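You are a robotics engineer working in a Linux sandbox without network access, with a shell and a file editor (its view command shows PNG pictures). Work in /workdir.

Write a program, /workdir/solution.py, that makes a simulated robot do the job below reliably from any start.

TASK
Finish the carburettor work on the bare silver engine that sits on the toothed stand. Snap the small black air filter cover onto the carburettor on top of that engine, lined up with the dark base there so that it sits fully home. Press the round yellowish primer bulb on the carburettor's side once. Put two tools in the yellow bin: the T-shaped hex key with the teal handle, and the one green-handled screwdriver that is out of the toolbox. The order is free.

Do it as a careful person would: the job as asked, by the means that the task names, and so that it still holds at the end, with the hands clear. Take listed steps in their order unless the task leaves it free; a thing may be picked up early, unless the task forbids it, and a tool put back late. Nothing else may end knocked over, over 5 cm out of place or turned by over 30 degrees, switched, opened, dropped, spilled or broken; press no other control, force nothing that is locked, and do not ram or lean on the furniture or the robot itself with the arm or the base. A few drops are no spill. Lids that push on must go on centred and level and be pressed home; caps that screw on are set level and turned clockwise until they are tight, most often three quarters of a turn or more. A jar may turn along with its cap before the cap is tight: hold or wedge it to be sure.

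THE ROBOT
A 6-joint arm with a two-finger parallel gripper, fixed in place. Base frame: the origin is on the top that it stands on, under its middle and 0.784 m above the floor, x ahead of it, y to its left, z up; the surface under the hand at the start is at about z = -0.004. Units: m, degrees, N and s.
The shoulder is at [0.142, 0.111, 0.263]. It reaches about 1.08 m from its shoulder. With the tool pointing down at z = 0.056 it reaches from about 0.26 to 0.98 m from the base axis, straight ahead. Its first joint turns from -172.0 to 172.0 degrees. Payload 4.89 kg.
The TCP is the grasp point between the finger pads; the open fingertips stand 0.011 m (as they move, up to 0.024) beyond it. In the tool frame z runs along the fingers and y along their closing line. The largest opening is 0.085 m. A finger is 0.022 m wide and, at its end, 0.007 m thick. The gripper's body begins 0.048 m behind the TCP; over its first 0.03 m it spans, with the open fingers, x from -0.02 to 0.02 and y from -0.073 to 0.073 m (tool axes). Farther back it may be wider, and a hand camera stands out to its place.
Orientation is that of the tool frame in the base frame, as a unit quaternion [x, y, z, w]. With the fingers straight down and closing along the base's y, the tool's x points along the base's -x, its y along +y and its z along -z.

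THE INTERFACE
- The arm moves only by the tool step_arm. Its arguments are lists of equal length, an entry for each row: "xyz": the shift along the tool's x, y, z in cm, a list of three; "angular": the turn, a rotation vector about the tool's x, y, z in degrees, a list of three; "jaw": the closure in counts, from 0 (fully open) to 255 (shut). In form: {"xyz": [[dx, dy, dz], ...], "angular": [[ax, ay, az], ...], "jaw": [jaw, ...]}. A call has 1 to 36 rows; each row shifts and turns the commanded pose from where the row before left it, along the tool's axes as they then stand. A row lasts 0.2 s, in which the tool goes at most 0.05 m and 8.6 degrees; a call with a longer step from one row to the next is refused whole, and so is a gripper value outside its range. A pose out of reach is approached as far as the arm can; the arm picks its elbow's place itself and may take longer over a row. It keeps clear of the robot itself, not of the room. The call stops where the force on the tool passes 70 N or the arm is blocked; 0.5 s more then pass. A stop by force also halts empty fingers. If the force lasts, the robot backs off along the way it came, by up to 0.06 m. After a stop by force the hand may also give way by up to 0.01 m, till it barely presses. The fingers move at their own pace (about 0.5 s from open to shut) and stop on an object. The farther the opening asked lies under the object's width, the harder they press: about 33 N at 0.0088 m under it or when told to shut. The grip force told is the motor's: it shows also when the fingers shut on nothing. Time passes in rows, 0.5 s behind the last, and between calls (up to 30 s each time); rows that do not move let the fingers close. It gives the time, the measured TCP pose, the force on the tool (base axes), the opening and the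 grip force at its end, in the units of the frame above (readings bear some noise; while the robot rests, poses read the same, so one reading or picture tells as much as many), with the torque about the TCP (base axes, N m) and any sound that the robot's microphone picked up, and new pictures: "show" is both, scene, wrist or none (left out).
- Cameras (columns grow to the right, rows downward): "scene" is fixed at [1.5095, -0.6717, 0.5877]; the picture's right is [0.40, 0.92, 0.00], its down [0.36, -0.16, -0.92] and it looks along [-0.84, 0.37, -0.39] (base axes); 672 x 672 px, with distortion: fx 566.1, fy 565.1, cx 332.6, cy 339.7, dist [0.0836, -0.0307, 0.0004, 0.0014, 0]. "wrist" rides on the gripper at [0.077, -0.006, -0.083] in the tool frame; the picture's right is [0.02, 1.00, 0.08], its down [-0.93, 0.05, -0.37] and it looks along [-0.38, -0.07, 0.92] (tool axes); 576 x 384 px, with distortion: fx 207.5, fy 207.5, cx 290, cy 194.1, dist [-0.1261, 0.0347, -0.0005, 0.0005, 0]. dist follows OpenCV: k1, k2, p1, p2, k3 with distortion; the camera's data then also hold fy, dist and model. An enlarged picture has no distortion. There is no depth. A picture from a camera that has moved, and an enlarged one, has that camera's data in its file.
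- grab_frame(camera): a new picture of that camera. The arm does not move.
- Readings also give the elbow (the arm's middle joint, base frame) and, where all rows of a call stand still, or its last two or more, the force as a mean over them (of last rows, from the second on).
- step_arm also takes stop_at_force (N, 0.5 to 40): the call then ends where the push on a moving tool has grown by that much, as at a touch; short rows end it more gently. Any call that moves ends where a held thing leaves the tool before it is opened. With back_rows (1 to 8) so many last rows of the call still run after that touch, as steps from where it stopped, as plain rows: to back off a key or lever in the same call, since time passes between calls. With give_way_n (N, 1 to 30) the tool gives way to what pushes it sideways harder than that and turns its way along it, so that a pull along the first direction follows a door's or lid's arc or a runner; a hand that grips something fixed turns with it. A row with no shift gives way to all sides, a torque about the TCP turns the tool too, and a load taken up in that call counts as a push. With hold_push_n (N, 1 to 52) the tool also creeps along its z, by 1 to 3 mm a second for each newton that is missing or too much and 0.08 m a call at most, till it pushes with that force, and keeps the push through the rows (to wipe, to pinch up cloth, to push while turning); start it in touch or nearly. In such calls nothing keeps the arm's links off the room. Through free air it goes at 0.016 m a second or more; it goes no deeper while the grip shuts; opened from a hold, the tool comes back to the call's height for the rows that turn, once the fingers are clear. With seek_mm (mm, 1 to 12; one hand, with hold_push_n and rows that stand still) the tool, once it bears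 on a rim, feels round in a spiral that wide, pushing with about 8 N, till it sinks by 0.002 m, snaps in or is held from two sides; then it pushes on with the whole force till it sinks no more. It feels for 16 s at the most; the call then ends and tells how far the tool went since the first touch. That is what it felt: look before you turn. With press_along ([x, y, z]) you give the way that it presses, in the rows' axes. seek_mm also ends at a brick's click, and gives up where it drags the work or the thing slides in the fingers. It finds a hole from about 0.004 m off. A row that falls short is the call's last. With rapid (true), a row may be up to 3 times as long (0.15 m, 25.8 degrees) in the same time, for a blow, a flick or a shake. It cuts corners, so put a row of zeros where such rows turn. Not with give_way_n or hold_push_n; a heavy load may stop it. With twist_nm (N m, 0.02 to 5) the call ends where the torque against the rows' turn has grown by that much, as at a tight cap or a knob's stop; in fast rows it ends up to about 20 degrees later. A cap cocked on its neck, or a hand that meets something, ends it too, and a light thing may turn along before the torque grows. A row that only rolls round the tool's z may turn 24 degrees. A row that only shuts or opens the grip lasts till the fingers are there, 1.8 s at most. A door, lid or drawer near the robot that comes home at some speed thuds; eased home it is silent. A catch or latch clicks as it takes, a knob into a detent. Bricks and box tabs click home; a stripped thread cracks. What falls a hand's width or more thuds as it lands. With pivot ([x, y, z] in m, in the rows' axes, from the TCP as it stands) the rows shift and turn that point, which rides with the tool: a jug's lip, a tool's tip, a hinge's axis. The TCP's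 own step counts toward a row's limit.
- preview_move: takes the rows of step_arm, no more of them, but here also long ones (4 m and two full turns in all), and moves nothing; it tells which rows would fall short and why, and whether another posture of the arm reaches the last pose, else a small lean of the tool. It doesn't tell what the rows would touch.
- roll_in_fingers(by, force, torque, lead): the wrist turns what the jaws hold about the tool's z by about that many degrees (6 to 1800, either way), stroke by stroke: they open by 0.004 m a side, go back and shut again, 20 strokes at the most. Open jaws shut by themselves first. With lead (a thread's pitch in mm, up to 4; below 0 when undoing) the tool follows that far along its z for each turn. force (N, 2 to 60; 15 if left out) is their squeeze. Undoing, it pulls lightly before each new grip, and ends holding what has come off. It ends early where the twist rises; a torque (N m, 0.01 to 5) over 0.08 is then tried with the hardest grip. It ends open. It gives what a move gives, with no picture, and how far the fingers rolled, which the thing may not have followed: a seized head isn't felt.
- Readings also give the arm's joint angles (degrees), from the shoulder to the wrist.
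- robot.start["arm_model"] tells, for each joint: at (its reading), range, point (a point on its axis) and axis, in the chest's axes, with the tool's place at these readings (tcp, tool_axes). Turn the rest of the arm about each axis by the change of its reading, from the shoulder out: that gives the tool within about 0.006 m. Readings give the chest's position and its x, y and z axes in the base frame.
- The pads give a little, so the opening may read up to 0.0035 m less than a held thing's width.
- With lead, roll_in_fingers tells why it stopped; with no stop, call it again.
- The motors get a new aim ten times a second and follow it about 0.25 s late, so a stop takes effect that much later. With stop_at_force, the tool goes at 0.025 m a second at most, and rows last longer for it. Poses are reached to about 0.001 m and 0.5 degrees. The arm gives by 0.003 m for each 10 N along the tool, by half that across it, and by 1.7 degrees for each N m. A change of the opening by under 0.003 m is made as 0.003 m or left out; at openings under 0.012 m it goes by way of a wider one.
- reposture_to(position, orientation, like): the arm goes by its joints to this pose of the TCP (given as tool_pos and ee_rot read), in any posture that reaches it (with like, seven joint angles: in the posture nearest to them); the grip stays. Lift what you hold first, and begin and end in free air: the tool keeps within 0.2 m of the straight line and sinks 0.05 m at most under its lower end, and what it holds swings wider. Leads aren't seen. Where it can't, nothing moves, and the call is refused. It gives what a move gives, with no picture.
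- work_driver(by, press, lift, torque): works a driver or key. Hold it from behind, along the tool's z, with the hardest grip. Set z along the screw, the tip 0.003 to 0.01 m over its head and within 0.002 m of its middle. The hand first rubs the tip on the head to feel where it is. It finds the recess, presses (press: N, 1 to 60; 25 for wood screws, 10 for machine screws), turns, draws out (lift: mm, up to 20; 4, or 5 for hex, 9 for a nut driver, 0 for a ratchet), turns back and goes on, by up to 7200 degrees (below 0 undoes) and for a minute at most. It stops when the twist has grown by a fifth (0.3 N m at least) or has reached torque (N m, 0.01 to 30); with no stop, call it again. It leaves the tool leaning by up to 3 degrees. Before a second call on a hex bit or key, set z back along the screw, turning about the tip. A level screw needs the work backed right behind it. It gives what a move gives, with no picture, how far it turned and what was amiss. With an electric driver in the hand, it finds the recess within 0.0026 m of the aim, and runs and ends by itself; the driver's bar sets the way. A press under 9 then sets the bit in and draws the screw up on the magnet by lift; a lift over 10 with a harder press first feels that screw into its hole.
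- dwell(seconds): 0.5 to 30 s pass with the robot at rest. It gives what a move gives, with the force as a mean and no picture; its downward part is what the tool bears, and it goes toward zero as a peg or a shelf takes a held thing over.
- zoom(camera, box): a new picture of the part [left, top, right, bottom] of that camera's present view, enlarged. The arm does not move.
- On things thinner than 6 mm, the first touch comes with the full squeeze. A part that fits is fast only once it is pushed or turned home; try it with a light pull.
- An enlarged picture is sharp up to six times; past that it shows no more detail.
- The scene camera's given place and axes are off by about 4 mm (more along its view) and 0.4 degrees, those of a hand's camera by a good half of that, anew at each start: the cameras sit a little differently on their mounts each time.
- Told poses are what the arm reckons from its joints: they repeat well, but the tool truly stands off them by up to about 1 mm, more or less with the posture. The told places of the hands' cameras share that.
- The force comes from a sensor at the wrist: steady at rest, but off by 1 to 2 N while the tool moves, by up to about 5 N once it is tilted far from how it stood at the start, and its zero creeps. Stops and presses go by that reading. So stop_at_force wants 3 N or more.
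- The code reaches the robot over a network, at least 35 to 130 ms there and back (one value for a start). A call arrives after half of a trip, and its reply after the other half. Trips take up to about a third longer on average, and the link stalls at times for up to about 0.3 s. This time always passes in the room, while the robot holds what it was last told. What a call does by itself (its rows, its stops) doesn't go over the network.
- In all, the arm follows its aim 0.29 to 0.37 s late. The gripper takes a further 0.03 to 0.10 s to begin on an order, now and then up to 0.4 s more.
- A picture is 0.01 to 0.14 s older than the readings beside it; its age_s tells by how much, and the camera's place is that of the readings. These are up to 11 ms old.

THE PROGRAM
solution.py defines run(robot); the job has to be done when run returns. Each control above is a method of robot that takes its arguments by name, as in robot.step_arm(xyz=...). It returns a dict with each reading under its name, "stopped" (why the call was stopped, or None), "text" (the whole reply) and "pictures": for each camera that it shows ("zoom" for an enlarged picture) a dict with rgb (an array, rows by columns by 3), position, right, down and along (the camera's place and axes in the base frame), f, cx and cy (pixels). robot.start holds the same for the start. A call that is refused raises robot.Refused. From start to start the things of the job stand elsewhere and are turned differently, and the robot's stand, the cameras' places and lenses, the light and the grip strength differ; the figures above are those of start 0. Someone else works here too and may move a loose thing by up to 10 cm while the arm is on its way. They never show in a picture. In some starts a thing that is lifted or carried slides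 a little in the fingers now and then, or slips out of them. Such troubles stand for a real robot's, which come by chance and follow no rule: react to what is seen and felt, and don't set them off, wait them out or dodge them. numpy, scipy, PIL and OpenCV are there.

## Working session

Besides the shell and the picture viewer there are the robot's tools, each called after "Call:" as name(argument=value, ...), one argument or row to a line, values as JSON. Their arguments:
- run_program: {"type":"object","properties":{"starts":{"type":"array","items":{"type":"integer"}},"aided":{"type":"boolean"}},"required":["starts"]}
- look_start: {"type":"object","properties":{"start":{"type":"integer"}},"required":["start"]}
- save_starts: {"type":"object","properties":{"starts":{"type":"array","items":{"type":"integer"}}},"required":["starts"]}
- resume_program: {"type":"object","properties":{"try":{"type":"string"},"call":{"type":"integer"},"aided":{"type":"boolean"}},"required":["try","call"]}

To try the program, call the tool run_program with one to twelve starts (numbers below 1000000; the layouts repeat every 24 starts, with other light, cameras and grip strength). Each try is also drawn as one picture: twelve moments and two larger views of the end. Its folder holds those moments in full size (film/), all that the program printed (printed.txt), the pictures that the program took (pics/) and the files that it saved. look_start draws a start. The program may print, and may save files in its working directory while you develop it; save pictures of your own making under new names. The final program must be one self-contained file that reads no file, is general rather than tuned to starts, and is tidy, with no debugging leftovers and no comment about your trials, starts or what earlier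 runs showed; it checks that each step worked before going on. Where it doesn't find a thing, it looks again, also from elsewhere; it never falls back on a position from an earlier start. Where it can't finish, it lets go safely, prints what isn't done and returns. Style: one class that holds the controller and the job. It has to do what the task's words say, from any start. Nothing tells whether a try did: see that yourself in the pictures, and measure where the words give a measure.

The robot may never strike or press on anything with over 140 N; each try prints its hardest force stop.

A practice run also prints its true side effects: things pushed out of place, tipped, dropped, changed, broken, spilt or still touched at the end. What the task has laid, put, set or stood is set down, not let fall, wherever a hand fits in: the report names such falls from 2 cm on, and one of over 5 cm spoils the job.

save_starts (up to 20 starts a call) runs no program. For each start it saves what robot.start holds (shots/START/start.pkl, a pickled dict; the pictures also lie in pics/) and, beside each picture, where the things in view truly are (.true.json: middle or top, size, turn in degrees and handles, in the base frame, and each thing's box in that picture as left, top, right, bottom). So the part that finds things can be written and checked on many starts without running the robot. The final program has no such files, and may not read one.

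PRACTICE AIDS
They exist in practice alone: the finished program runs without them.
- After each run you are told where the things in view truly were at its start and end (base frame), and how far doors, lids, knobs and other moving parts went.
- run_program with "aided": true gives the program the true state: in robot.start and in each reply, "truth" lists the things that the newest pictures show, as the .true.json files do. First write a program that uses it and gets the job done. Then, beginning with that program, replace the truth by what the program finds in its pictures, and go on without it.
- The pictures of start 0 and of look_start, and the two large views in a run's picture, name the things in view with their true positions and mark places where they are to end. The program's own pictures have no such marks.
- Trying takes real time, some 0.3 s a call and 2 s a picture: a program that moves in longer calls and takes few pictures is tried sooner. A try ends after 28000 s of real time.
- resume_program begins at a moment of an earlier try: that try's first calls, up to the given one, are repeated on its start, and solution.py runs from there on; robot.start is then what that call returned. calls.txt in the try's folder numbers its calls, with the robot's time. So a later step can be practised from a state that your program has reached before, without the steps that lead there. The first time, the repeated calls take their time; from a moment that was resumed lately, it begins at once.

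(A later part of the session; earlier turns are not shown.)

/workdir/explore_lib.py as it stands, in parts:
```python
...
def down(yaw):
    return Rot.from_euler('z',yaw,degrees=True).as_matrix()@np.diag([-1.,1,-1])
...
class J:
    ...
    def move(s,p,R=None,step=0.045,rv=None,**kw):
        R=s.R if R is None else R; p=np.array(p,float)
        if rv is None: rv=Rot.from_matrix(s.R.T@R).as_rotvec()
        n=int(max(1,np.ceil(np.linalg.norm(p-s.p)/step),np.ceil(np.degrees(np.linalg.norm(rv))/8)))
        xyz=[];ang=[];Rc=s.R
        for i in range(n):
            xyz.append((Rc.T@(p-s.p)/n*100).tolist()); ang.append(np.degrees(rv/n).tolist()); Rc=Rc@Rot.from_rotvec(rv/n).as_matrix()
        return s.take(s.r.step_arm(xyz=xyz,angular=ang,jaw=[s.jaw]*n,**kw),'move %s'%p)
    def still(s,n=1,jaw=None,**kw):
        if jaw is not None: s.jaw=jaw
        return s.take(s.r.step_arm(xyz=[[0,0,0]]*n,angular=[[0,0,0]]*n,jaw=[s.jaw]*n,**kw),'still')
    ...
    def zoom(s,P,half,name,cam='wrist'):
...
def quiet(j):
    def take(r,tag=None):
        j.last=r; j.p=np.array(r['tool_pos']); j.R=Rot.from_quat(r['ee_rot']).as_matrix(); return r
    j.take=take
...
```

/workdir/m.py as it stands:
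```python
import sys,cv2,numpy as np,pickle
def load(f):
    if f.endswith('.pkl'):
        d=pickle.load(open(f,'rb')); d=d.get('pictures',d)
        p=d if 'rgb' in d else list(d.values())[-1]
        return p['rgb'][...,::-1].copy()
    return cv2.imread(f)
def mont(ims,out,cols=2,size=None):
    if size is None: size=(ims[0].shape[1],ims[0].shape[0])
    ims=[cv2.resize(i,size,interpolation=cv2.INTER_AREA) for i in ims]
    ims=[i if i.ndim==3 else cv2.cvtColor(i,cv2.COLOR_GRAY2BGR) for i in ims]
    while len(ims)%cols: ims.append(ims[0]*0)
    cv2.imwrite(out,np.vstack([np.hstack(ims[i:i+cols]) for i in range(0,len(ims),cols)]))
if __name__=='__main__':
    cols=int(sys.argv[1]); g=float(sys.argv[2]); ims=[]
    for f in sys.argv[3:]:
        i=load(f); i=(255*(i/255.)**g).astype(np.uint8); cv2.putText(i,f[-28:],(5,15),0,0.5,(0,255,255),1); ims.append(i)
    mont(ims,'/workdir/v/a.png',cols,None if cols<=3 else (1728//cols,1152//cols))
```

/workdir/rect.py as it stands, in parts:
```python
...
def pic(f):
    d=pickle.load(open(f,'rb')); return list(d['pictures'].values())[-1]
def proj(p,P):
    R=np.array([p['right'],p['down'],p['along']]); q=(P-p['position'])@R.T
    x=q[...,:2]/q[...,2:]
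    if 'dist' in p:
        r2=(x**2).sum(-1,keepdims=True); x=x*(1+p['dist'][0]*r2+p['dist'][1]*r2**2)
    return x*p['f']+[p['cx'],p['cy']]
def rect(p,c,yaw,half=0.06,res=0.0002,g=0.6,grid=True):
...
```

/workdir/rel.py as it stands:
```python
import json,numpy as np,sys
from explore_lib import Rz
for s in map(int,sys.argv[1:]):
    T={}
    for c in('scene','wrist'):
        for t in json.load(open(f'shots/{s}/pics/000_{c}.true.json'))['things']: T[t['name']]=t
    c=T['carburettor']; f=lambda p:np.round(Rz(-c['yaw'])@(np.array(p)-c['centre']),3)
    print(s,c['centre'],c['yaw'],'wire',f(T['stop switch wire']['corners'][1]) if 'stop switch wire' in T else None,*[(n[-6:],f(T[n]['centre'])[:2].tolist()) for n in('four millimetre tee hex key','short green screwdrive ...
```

Call:
run_program(
  starts=[0],
  aided=true,
)

```text
start 0: the program ran to its end; ended at 177 s after 126 calls; force stops 0; side effects: none; picture: runs/009_start0/film.png
truly, at the start (base frame, m): carburettor middle [0.447, -0.259, 0.265], turned 48.0 degrees; primer bulb middle [0.465, -0.22, 0.262], slid to -0.0 (shut 0.0, open 0.006); four millimetre tee hex key middle [0.871, 0.029, 0.004], turned -132.0 degrees; parts bin middle [0.805, -0.599, 0.055], turned -68.0 degrees; short green screwdriver middle [0.485, -0.471, 0.004], turned -172.0 degrees; throttle lever middle [0.432, -0.221, 0.262], turned to -0.0 degrees (shut 0.0, open 60.0); right carburettor screw middle [0.44, -0.23, 0.262], turned 48.0 degrees; left carburettor screw middle [0.447, -0.259, 0.262], turned 48.0 degrees; choke lever middle [0.473, -0.286, 0.274], turned to 0.0 degrees (shut 0.0, open 40.0); intake block middle [0.444, -0.244, 0.237], turned 48.0 degrees; spark plug middle [0.396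, -0.192, 0.185], turned 48.0 degrees; bare engine middle [0.452, -0.266, 0.201], turned 48.0 degrees; starter cup middle [0.466, -0.275, 0.197], turned to 0.0 degrees (shut 0.0, open 360.0); stop switch wire middle [0.363, -0.313, 0.207]; sprocket engine stand middle [0.453, -0.251, 0.066], turned 83.0 degrees
truly, at the end (base frame, m): carburettor middle [0.445, -0.26, 0.265], turned 48.0 degrees; primer bulb middle [0.463, -0.221, 0.262], slid to -0.0 (shut 0.0, open 0.006); four millimetre tee hex key middle [0.871, 0.029, 0.004], turned -132.0 degrees; parts bin middle [0.805, -0.599, 0.055], turned -68.0 degrees; short green screwdriver middle [0.485, -0.471, 0.004], turned -172.0 degrees; slotted cylinder cover middle [0.214, -0.495, 0.022], turned 54.0 degrees; air filter cover middle [0.277, -0.394, 0.009], turned 81.0 degrees; engine cover middle [0.116, -0.561, 0.098], turned 25.0 degrees; red engine middle [0.095, -0.563, 0.058], turned 25.0 degrees; stop switch wire middle [0.363, -0.314, 0.207]; spark plug boot middle [0.072, -0.594, 0.156], turned 25.0 degrees; sprocket engine stand middle [0.453, -0.251, 0.066], turned 83.0 degrees; starter cup middle [0.465, -0.275, 0.197], turned to 0.0 degrees (shut 0.0, open 360.0); bare engine middle [0.452, -0.266, 0.201], turned 49.0 degrees; ignition lead middle [0.035, -0.567, 0.138]; red pliers handle middle [0.108, -0.796, 0.074], turned to 0.0 degrees (shut 0.0, open 32.0)
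truly, parts that move: primer bulb slides from 0 (shut) to 6 (open) mm: -0 at the start, -0 to 6 on the way, -0 at the end; throttle lever turns from 0 (shut) to 60 (open) degrees: -0 at the start, -0 to -0 on the way, -0 at the end; choke lever turns from 0 (shut) to 40 (open) degrees: 0 at the start, 0 to 0 on the way, 0 at the end; starter cup turns from 0 (shut) to 360 (open) degrees: 0 at the start, 0 to 0 on the way, 0 at the end; red pliers handle turns from 0 (shut) to 32 (open) degrees: 0 at the start, 0 to 0 on the way, 0 at the end; teal pliers handle turns from 0 (shut) to 32 (open) degrees: -0 at the start, -0 to -0 on the way, -0 at the end
None -0.0 [0.452, -0.266, 0.201] [0.447, -0.259, 0.265] 48.0
3 0.0212 [ 0.443  -0.0586  0.07  ] None -0.0 [0.452, -0.266, 0.201] [0.447, -0.259, 0.265] 48.0
4 0.0201 [0.6979 0.2113 0.2   ] None -0.0 [0.452, -0.266, 0.201] [0.447, -0.259, 0.265] 48.0
5 0.0192 [0.7031 0.3101 0.1   ] None -0.0 [0.452, -0.266, 0.201] [0.447, -0.259, 0.265] 48.0
6 0.0183 [0.4816 0.2722 0.21  ] None -0.0 [0.452, -0.266, 0.201] [0.447, -0.259, 0.265] 48.0
7 0.017 [ 0.2587 -0.0631 -0.23  ] None -0.0 [0.452, -0.266, 0.201] [0.447, -0.259, 0.265] 48.0
8 0.0159 [0.2297 0.0588 0.14  ] None -0.0 [0.452, -0.266, 0.201] [0.447, -0.259, 0.265] 48.0
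9 0.0151 [0.8807 0.4566 0.17  ] None 0.0001 [0.452, -0.266, 0.201] [0.447, -0.259, 0.265] 48.0
10 0.0143 [ 1.283  -0.2443  0.01  ] None 0.0006 [0.452, -0.266, 0.201] [0.446, -0.26, 0.265] 49.0
11 0.0137 [1.9318 0.1112 0.11  ] None 0.0011 [0.452, -0.266, 0.201] [0.446, -0.26, 0.265] 48.0
12 0.0123 [2.4788 0.4153 0.16  ] None 0.0023 [0.452, -0.266, 0.201] [0.446, -0.26, 0.265] 48.0
13 0.012 [3.2755 0.8905 0.14  ] None 0.0025 [0.452, -0.266, 0.201] [0.446, -0.26, 0.265] 48.0
14 0.0112 [4.2189 0.3808 0.06  ] click 0.0034 [0.452, -0.266, 0.201] [0.446, -0.26, 0.265] 48.0
15 0.0101 [ 5.2938 -0.1854 -0.13  ] None 0.0044 [0.452, -0.266, 0.201] [0.446, -0.26, 0.265] 48.0
16 0.0095 [ 6.0861 -0.1986 -0.18  ] None 0.0051 [0.452, -0.266, 0.201] [0.445, -0.26, 0.265] 48.0
17 0.0086 [ 6.5291 -0.1227 -0.18  ] None 0.0057 [0.452, -0.266, 0.201] [0.445, -0.26, 0.265] 48.0
18 0.0081 [ 6.6852 -0.1167  0.15  ] None 0.006 [0.452, -0.266, 0.201] [0.445, -0.26, 0.265] 48.0
19 0.0074 [8.8145 0.7913 0.78  ] None 0.006 [0.452, -0.266, 0.201] [0.445, -0.26, 0.265] 48.0
    carburettor [0.445, -0.26, 0.265] 48.0 0 [0.247, 0.284] None
None
0.025 135 0.0399 0.0416 [0.0, 0.3, 0.9]
0.01 135 0.0399 0.041499999999999995 [0.0, 0.4, 0.8]
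-0.005 135 0.0399 0.0416 [-0.4, 1.2, 0.0]
-0.015 135 0.0399 0.041499999999999995 [-0.6, 0.2, 0.2]
0.025 120 0.0447 0.03900000000000001 [-0.3, 0.1, 0.5]
0.01 120 0.0447 0.039400000000000004 [0.0, 0.3, 0.7]
-0.005 120 0.0447 0.0392 [0.3, -0.1, 0.5]
0.01 105 0.0501 0.036199999999999996 [0.1, 0.6, 1.2]
0.01 75 0.0609 0.0242 [-0.2, 0.5, 0.1]
0.01 255 0.0609 0.0234 [0.2, 0.3, 0.2]
table 0 0.0852 0.0103 [0.0, -0.1, 1.3]
table 40 0.0723 0.015 [-0.4, 0.2, 1.2]
table 80 0.0585 0.0189 [0.4, -0.3, 1.2]
table 120 0.0453 0.0212 [0.0, 0.2, 0.5]
table 160 0.0312 0.0229 [-0.2, 0.2, 0.6]
table 200 0.0183 0.0237 [0.4, 0.3, 0.6]
table 255 0.0 0.0233 [-0.2, 0.7, 0.4]
```

Call:
save_starts(
  starts=[24,25,34,42,47,48],
)

```text
shots/24: start.pkl, pics/000_scene.true.json, pics/000_wrist.true.json
shots/25: start.pkl, pics/000_scene.true.json, pics/000_wrist.true.json
shots/34: start.pkl, pics/000_scene.true.json, pics/000_wrist.true.json
shots/42: start.pkl, pics/000_scene.true.json, pics/000_wrist.true.json
shots/47: start.pkl, pics/000_scene.true.json, pics/000_wrist.true.json
shots/48: start.pkl, pics/000_scene.true.json, pics/000_wrist.true.json
```

```bash
cd /workdir; python3 rel.py 0 24 48 1 25 10 34 18 42 23 47; python3 - <<'E'
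import pickle,numpy as np
for s in (0,24,48,18,42):
    d=pickle.load(open(f'/workdir/shots/{s}/start.pkl','rb')); print(s,d['tool_pos'],d['pictures']['scene']['position'],d['pictures']['scene']['f'],d['pictures']['wrist']['f'],d['pictures']['wrist']['along'])
E
cat explore_lib.py > solution.py; cat >> solution.py <<'E'
def run(robot):
    j=J(robot,0); quiet(j)
    sc=robot.start['pictures']['scene']; P=np.array([0.72,-0.33,0.42]); v=sc['position']-P; az=np.degrees(np.arctan2(v[1],v[0]))
    for n,(yaw,jaw) in enumerate([(az,0),(az,75),(az,150),(az,255),(az-90,150),(az-180,150)]):
        j.jaw=jaw; j.move(P,down(yaw)); j.still(); j.zoom(P+[0,0,0.09],0.13,f'g{n}','scene')
    j.move([0.8,0,0.3],down(az-90))
    H=np.array([0.871,0.029,0.004]); R=down(-20); j.jaw=0
    j.move(H+[0,0,0.22]-R@j.cp-[0.02,0,0],R); j.still(); j.zoom(H,0.09,'hex')
    j.move([0.7,-0.1,0.42]); H=np.array([0.485,-0.471,0.004]);R=down(-90)
    j.move([0.485,-0.55,0.42],R)
    j.move(H+[0,-0.03,0.3]-R@j.cp,R); j.still(); j.zoom(H,0.08,'sd')
    j.move([0.6,-0.55,0.35],down(-40)); H=np.array([0.805,-0.599,0.055]); j.move([0.75,-0.55,0.25],down(-40)); j.still(); j.zoom(H,0.18,'bin')
E
```

```text
0 [0.447, -0.259, 0.265] 48.0 wire [-0.144 -0.025 -0.106] ('ex key', [0.498, -0.122]) ('driver', [-0.132, -0.17]) ('ts bin', [-0.013, -0.494])
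24 [0.447, -0.259, 0.265] 48.0 wire [-0.144 -0.025 -0.106] ('ex key', [0.498, -0.122]) ('driver', [-0.132, -0.17]) ('ts bin', [-0.013, -0.494])
48 [0.447, -0.259, 0.265] 48.0 wire [-0.144 -0.025 -0.106] ('ex key', [0.498, -0.122]) ('driver', [-0.132, -0.17]) ('ts bin', [-0.013, -0.494])
1 [0.466, -0.179, 0.261] 61.0 wire [-0.143 -0.026 -0.106] ('ex key', [0.43, -0.133]) ('driver', [0.161, -0.354]) ('ts bin', [-0.075, -0.402])
25 [0.466, -0.179, 0.261] 61.0 wire [-0.143 -0.026 -0.106] ('ex key', [0.43, -0.133]) ('driver', [0.161, -0.354]) ('ts bin', [-0.075, -0.402])
10 [0.419, -0.61, 0.268] -122.0 wire None ('ex key', [0.512, 0.031]) ('driver', [0.017, -0.268]) ('ts bin', [0.095, -0.354])
34 [0.419, -0.61, 0.268] -122.0 wire [-0.144 -0.025 -0.106] ('ex key', [0.512, 0.031]) ('driver', [0.017, -0.268]) ('ts bin', [0.095, -0.354])
18 [0.35, -0.81, 0.262] -130.0 wire None ('ex key', [0.432, -0.051]) ('driver', [0.071, -0.208]) ('ts bin', [-0.208, -0.501])
42 [0.35, -0.81, 0.262] -130.0 wire None ('ex key', [0.432, -0.051]) ('driver', [0.071, -0.208]) ('ts bin', [-0.208, -0.501])
23 [0.111, -0.767, 0.268] 94.0 wire None ('ex key', [0.498, -0.112]) ('driver', [0.26, -0.287]) ('ts bin', [-0.105, -0.53])
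47 [0.111, -0.767, 0.268] 94.0 wire None ('ex key', [0.498, -0.112]) ('driver', [0.26, -0.287]) ('ts bin', [-0.105, -0.53])
0 [0.4313, -0.1078, 0.4797] [ 1.5095 -0.6717  0.5877] 566.1 207.5 [ 0.3768 -0.0665 -0.9239]
24 [0.4764, -0.3081, 0.4275] [0.7448 0.7386 0.4372] 661.8 198.9 [ 0.39   -0.0256 -0.9204]
48 [0.1551, -0.4516, 0.4431] [0.8801 0.7027 0.5157] 665.0 229.1 [ 0.3762 -0.0501 -0.9251]
18 [0.116, -0.4601, 0.5057] [-1.0177 -0.4516  0.7807] 712.0 202.5 [ 0.372   0.0253 -0.9279]
42 [0.0655, -0.5569, 0.4445] [-0.0208 -1.6892  0.4449] 604.4 200.9 [ 0.4557  0.0502 -0.8887]
```

Call:
run_program(
  starts=[0],
)

```text
start 0: the program ran to its end; ended at 41 s after 33 calls; force stops 0; side effects: none; picture: runs/011_start0/film.png
truly, at the start (base frame, m): carburettor middle [0.447, -0.259, 0.265], turned 48.0 degrees; primer bulb middle [0.465, -0.22, 0.262], slid to -0.0 (shut 0.0, open 0.006); four millimetre tee hex key middle [0.871, 0.029, 0.004], turned -132.0 degrees; parts bin middle [0.805, -0.599, 0.055], turned -68.0 degrees; short green screwdriver middle [0.485, -0.471, 0.004], turned -172.0 degrees; throttle lever middle [0.432, -0.221, 0.262], turned to -0.0 degrees (shut 0.0, open 60.0); right carburettor screw middle [0.44, -0.23, 0.262], turned 48.0 degrees; left carburettor screw middle [0.447, -0.259, 0.262], turned 48.0 degrees; choke lever middle [0.473, -0.286, 0.274], turned to 0.0 degrees (shut 0.0, open 40.0); intake block middle [0.444, -0.244, 0.237], turned 48.0 degrees; spark plug middle [0.396, -0.192, 0.185], turned 48.0 degrees; bare engine middle [0.452, -0.266, 0.201], turned 48.0 degrees; starter cup middle [0.466, -0.275, 0.197], turned to 0.0 degrees (shut 0.0, open 360.0); stop switch wire middle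 [0.363, -0.313, 0.207]; sprocket engine stand middle [0.453, -0.251, 0.066], turned 83.0 degrees
truly, at the end (base frame, m): carburettor middle [0.447, -0.259, 0.265], turned 48.0 degrees; primer bulb middle [0.465, -0.22, 0.262], slid to -0.0 (shut 0.0, open 0.006); four millimetre tee hex key middle [0.871, 0.029, 0.004], turned -132.0 degrees; parts bin middle [0.805, -0.599, 0.055], turned -68.0 degrees; short green screwdriver middle [0.485, -0.471, 0.004], turned -172.0 degrees; choke lever middle [0.473, -0.286, 0.274], turned to 0.0 degrees (shut 0.0, open 40.0); starter cup middle [0.466, -0.275, 0.197], turned to 0.0 degrees (shut 0.0, open 360.0); oily cotton rag middle [0.669, -0.22, 0.01]; bare engine middle [0.452, -0.266, 0.201], turned 48.0 degrees; intake block middle [0.444, -0.244, 0.237], turned 48.0 degrees; sprocket engine stand middle [0.453, -0.251, 0.066], turned 83.0 degrees
truly, parts that move: primer bulb slides from 0 (shut) to 6 (open) mm: -0 at the start, -0 to -0 on the way, -0 at the end; throttle lever turns from 0 (shut) to 60 (open) degrees: -0 at the start, -0 to -0 on the way, -0 at the end; choke lever turns from 0 (shut) to 40 (open) degrees: 0 at the start, 0 to 0 on the way, 0 at the end; starter cup turns from 0 (shut) to 360 (open) degrees: 0 at the start, 0 to 0 on the way, 0 at the end
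```

```bash
cd /workdir; python3 - <<'E'
from rect import *
from scipy.spatial.transform import Rotation as Rot
D='runs/011_start0/'
def toolrect(f,ax):
    d=pickle.load(open(f,'rb')); p=d['pictures']['zoom']; R=Rot.from_quat(d['ee_rot']).as_matrix()
    res=0.0005; a=(np.arange(520)-260)*res; b=(np.arange(560)-480)*res
    X,Z=np.meshgrid(a,b); P=np.array(d['tool_pos'])+X[...,None]*R[:,ax]+Z[...,None]*R[:,2]
    u=proj(p,P).astype(np.float32); im=cv2.remap(p['rgb'][...,::-1].copy(),u[...,0],u[...,1],cv2.INTER_CUBIC); im=(255*(im/255.)**.6).astype(np.uint8)
    for i in range(0,520,20):
        for k in range(0,560,20): cv2.circle(im,(i,k),1,(0,0,255) if (i-260)%100==0 or (k-480)%100==0 else (0,255,0),-1)
    return im
ims=[toolrect(D+'g0.pkl',1),toolrect(D+'g2.pkl',1),toolrect(D+'g4.pkl',0)]
ims+=[cv2.copyMakeBorder(cv2.resize(i,(520,520)),0,40,0,0,0) for i in (rect(pic(D+'hex.pkl'),[0.871,0.029,0.005],-132,half=0.09,res=0.0003,g=.9),rect(pic(D+'sd.pkl'),[0.485,-0.471,0.004],-172,half=0.08,res=0.0003,g=.8),rect(pic(D+'bin.pkl'),[0.805,-0.599,0.114],-68,half=0.15,res=0.0005,g=.9))]
mont(ims,'v/a.png',3)
E
```

```text
Traceback (most recent call last):
  File "<stdin>", line 12, in <module>
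  File "<stdin>", line 5, in toolrect
KeyError: 'ee_rot'
```

View /workdir/v/a.png

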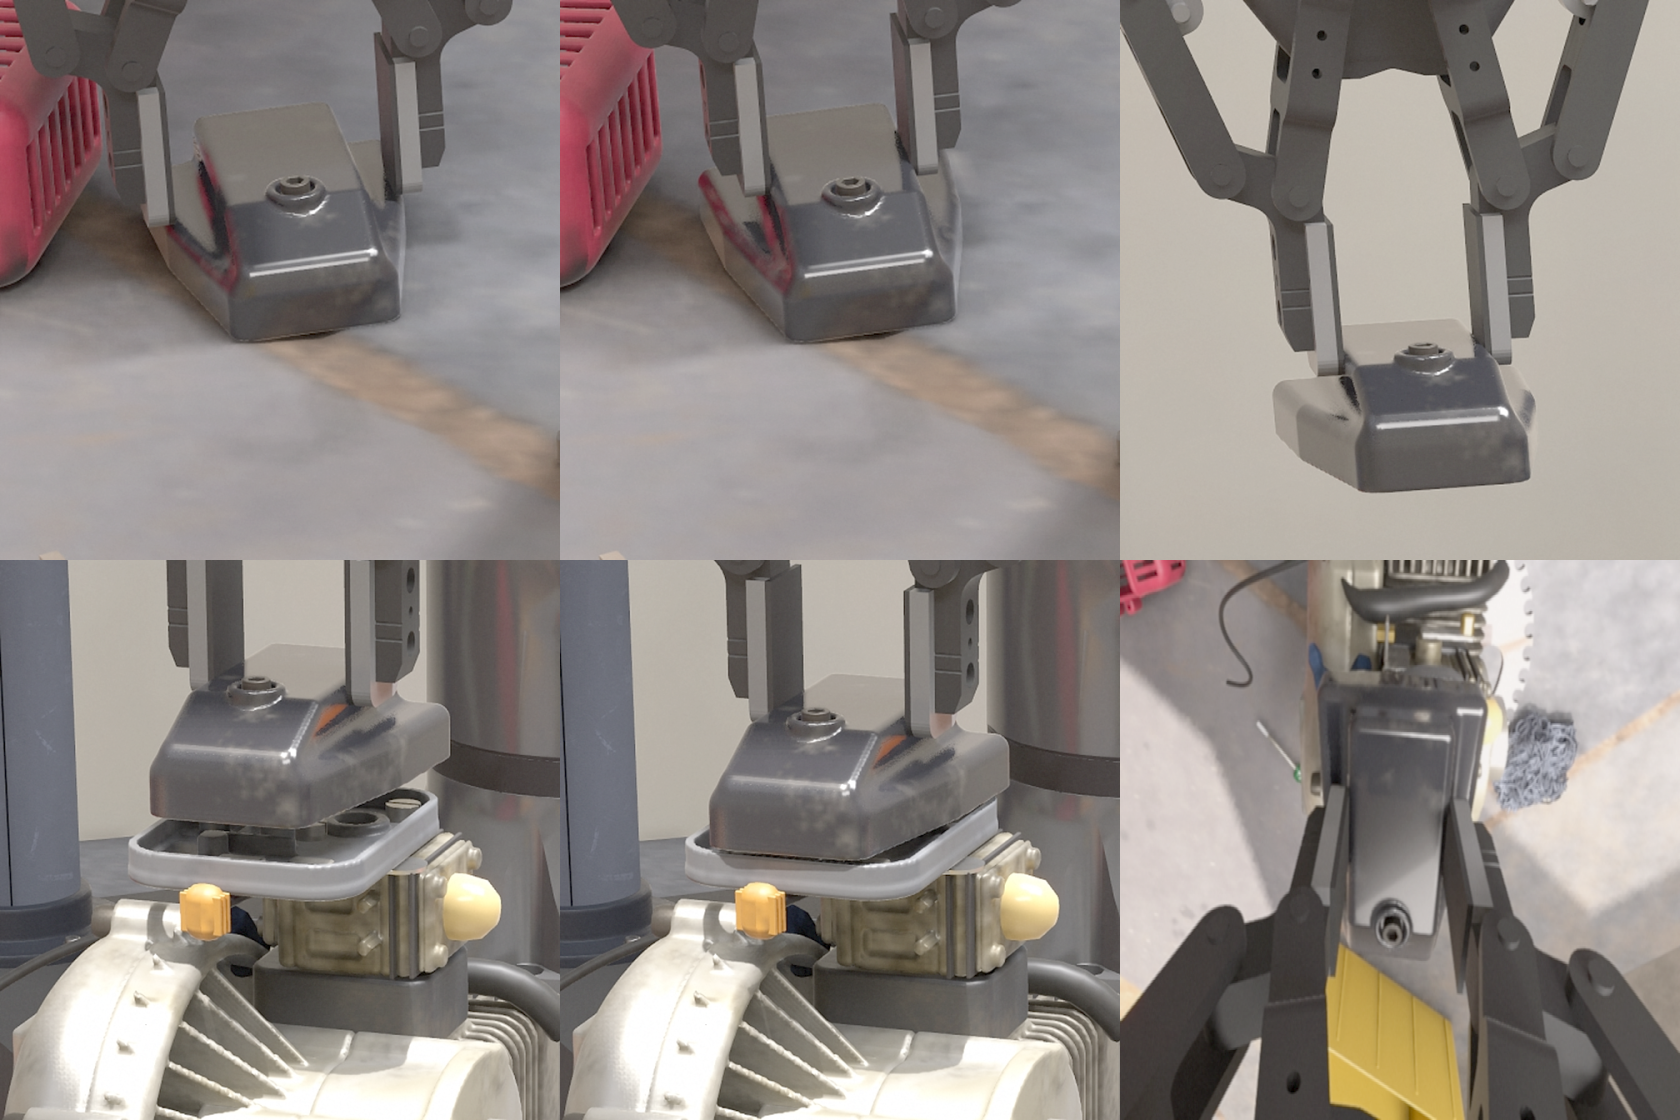

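```bash
cd /workdir; python3 - <<'E'
from rect import *
from explore_lib import down
D='runs/011_start0/'
P0=np.array([0.72,-0.33,0.42]); v=np.array([1.5095,-0.6717])-P0[:2]; az=np.degrees(np.arctan2(v[1],v[0]))
def toolrect(f,ax,yaw):
    p=pic(f); R=down(yaw)
    res=0.0005; a=(np.arange(520)-260)*res; b=(np.arange(560)-480)*res
    X,Z=np.meshgrid(a,b); P=P0+X[...,None]*R[:,ax]+Z[...,None]*R[:,2]
    u=proj(p,P).astype(np.float32); im=cv2.remap(p['rgb'][...,::-1].copy(),u[...,0],u[...,1],cv2.INTER_CUBIC); im=(255*(im/255.)**.6).astype(np.uint8)
    for i in range(0,520,20):
        for k in range(0,560,20): cv2.circle(im,(i,k),1,(0,0,255) if (i-260)%100==0 or (k-480)%100==0 else (0,255,0),-1)
    return im
ims=[toolrect(D+'g0.pkl',1,az),toolrect(D+'g2.pkl',1,az),toolrect(D+'g4.pkl',0,az-90)]
ims+=[cv2.copyMakeBorder(cv2.resize(i,(520,520)),0,40,0,0,0) for i in (rect(pic(D+'hex.pkl'),[0.871,0.029,0.005],-132,half=0.09,res=0.0003,g=.9),rect(pic(D+'sd.pkl'),[0.485,-0.471,0.004],-172,half=0.08,res=0.0003,g=.8),rect(pic(D+'bin.pkl'),[0.805,-0.599,0.114],-68,half=0.15,res=0.0005,g=.9))]
mont(ims,'v/a.png',3)
print(pickle.load(open(D+'g0.pkl','rb')).keys())
E
```

```text
dict_keys(['stopped', 'text', '3.77 times; it has an f, cx and cy of its own', 'pictures'])
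```

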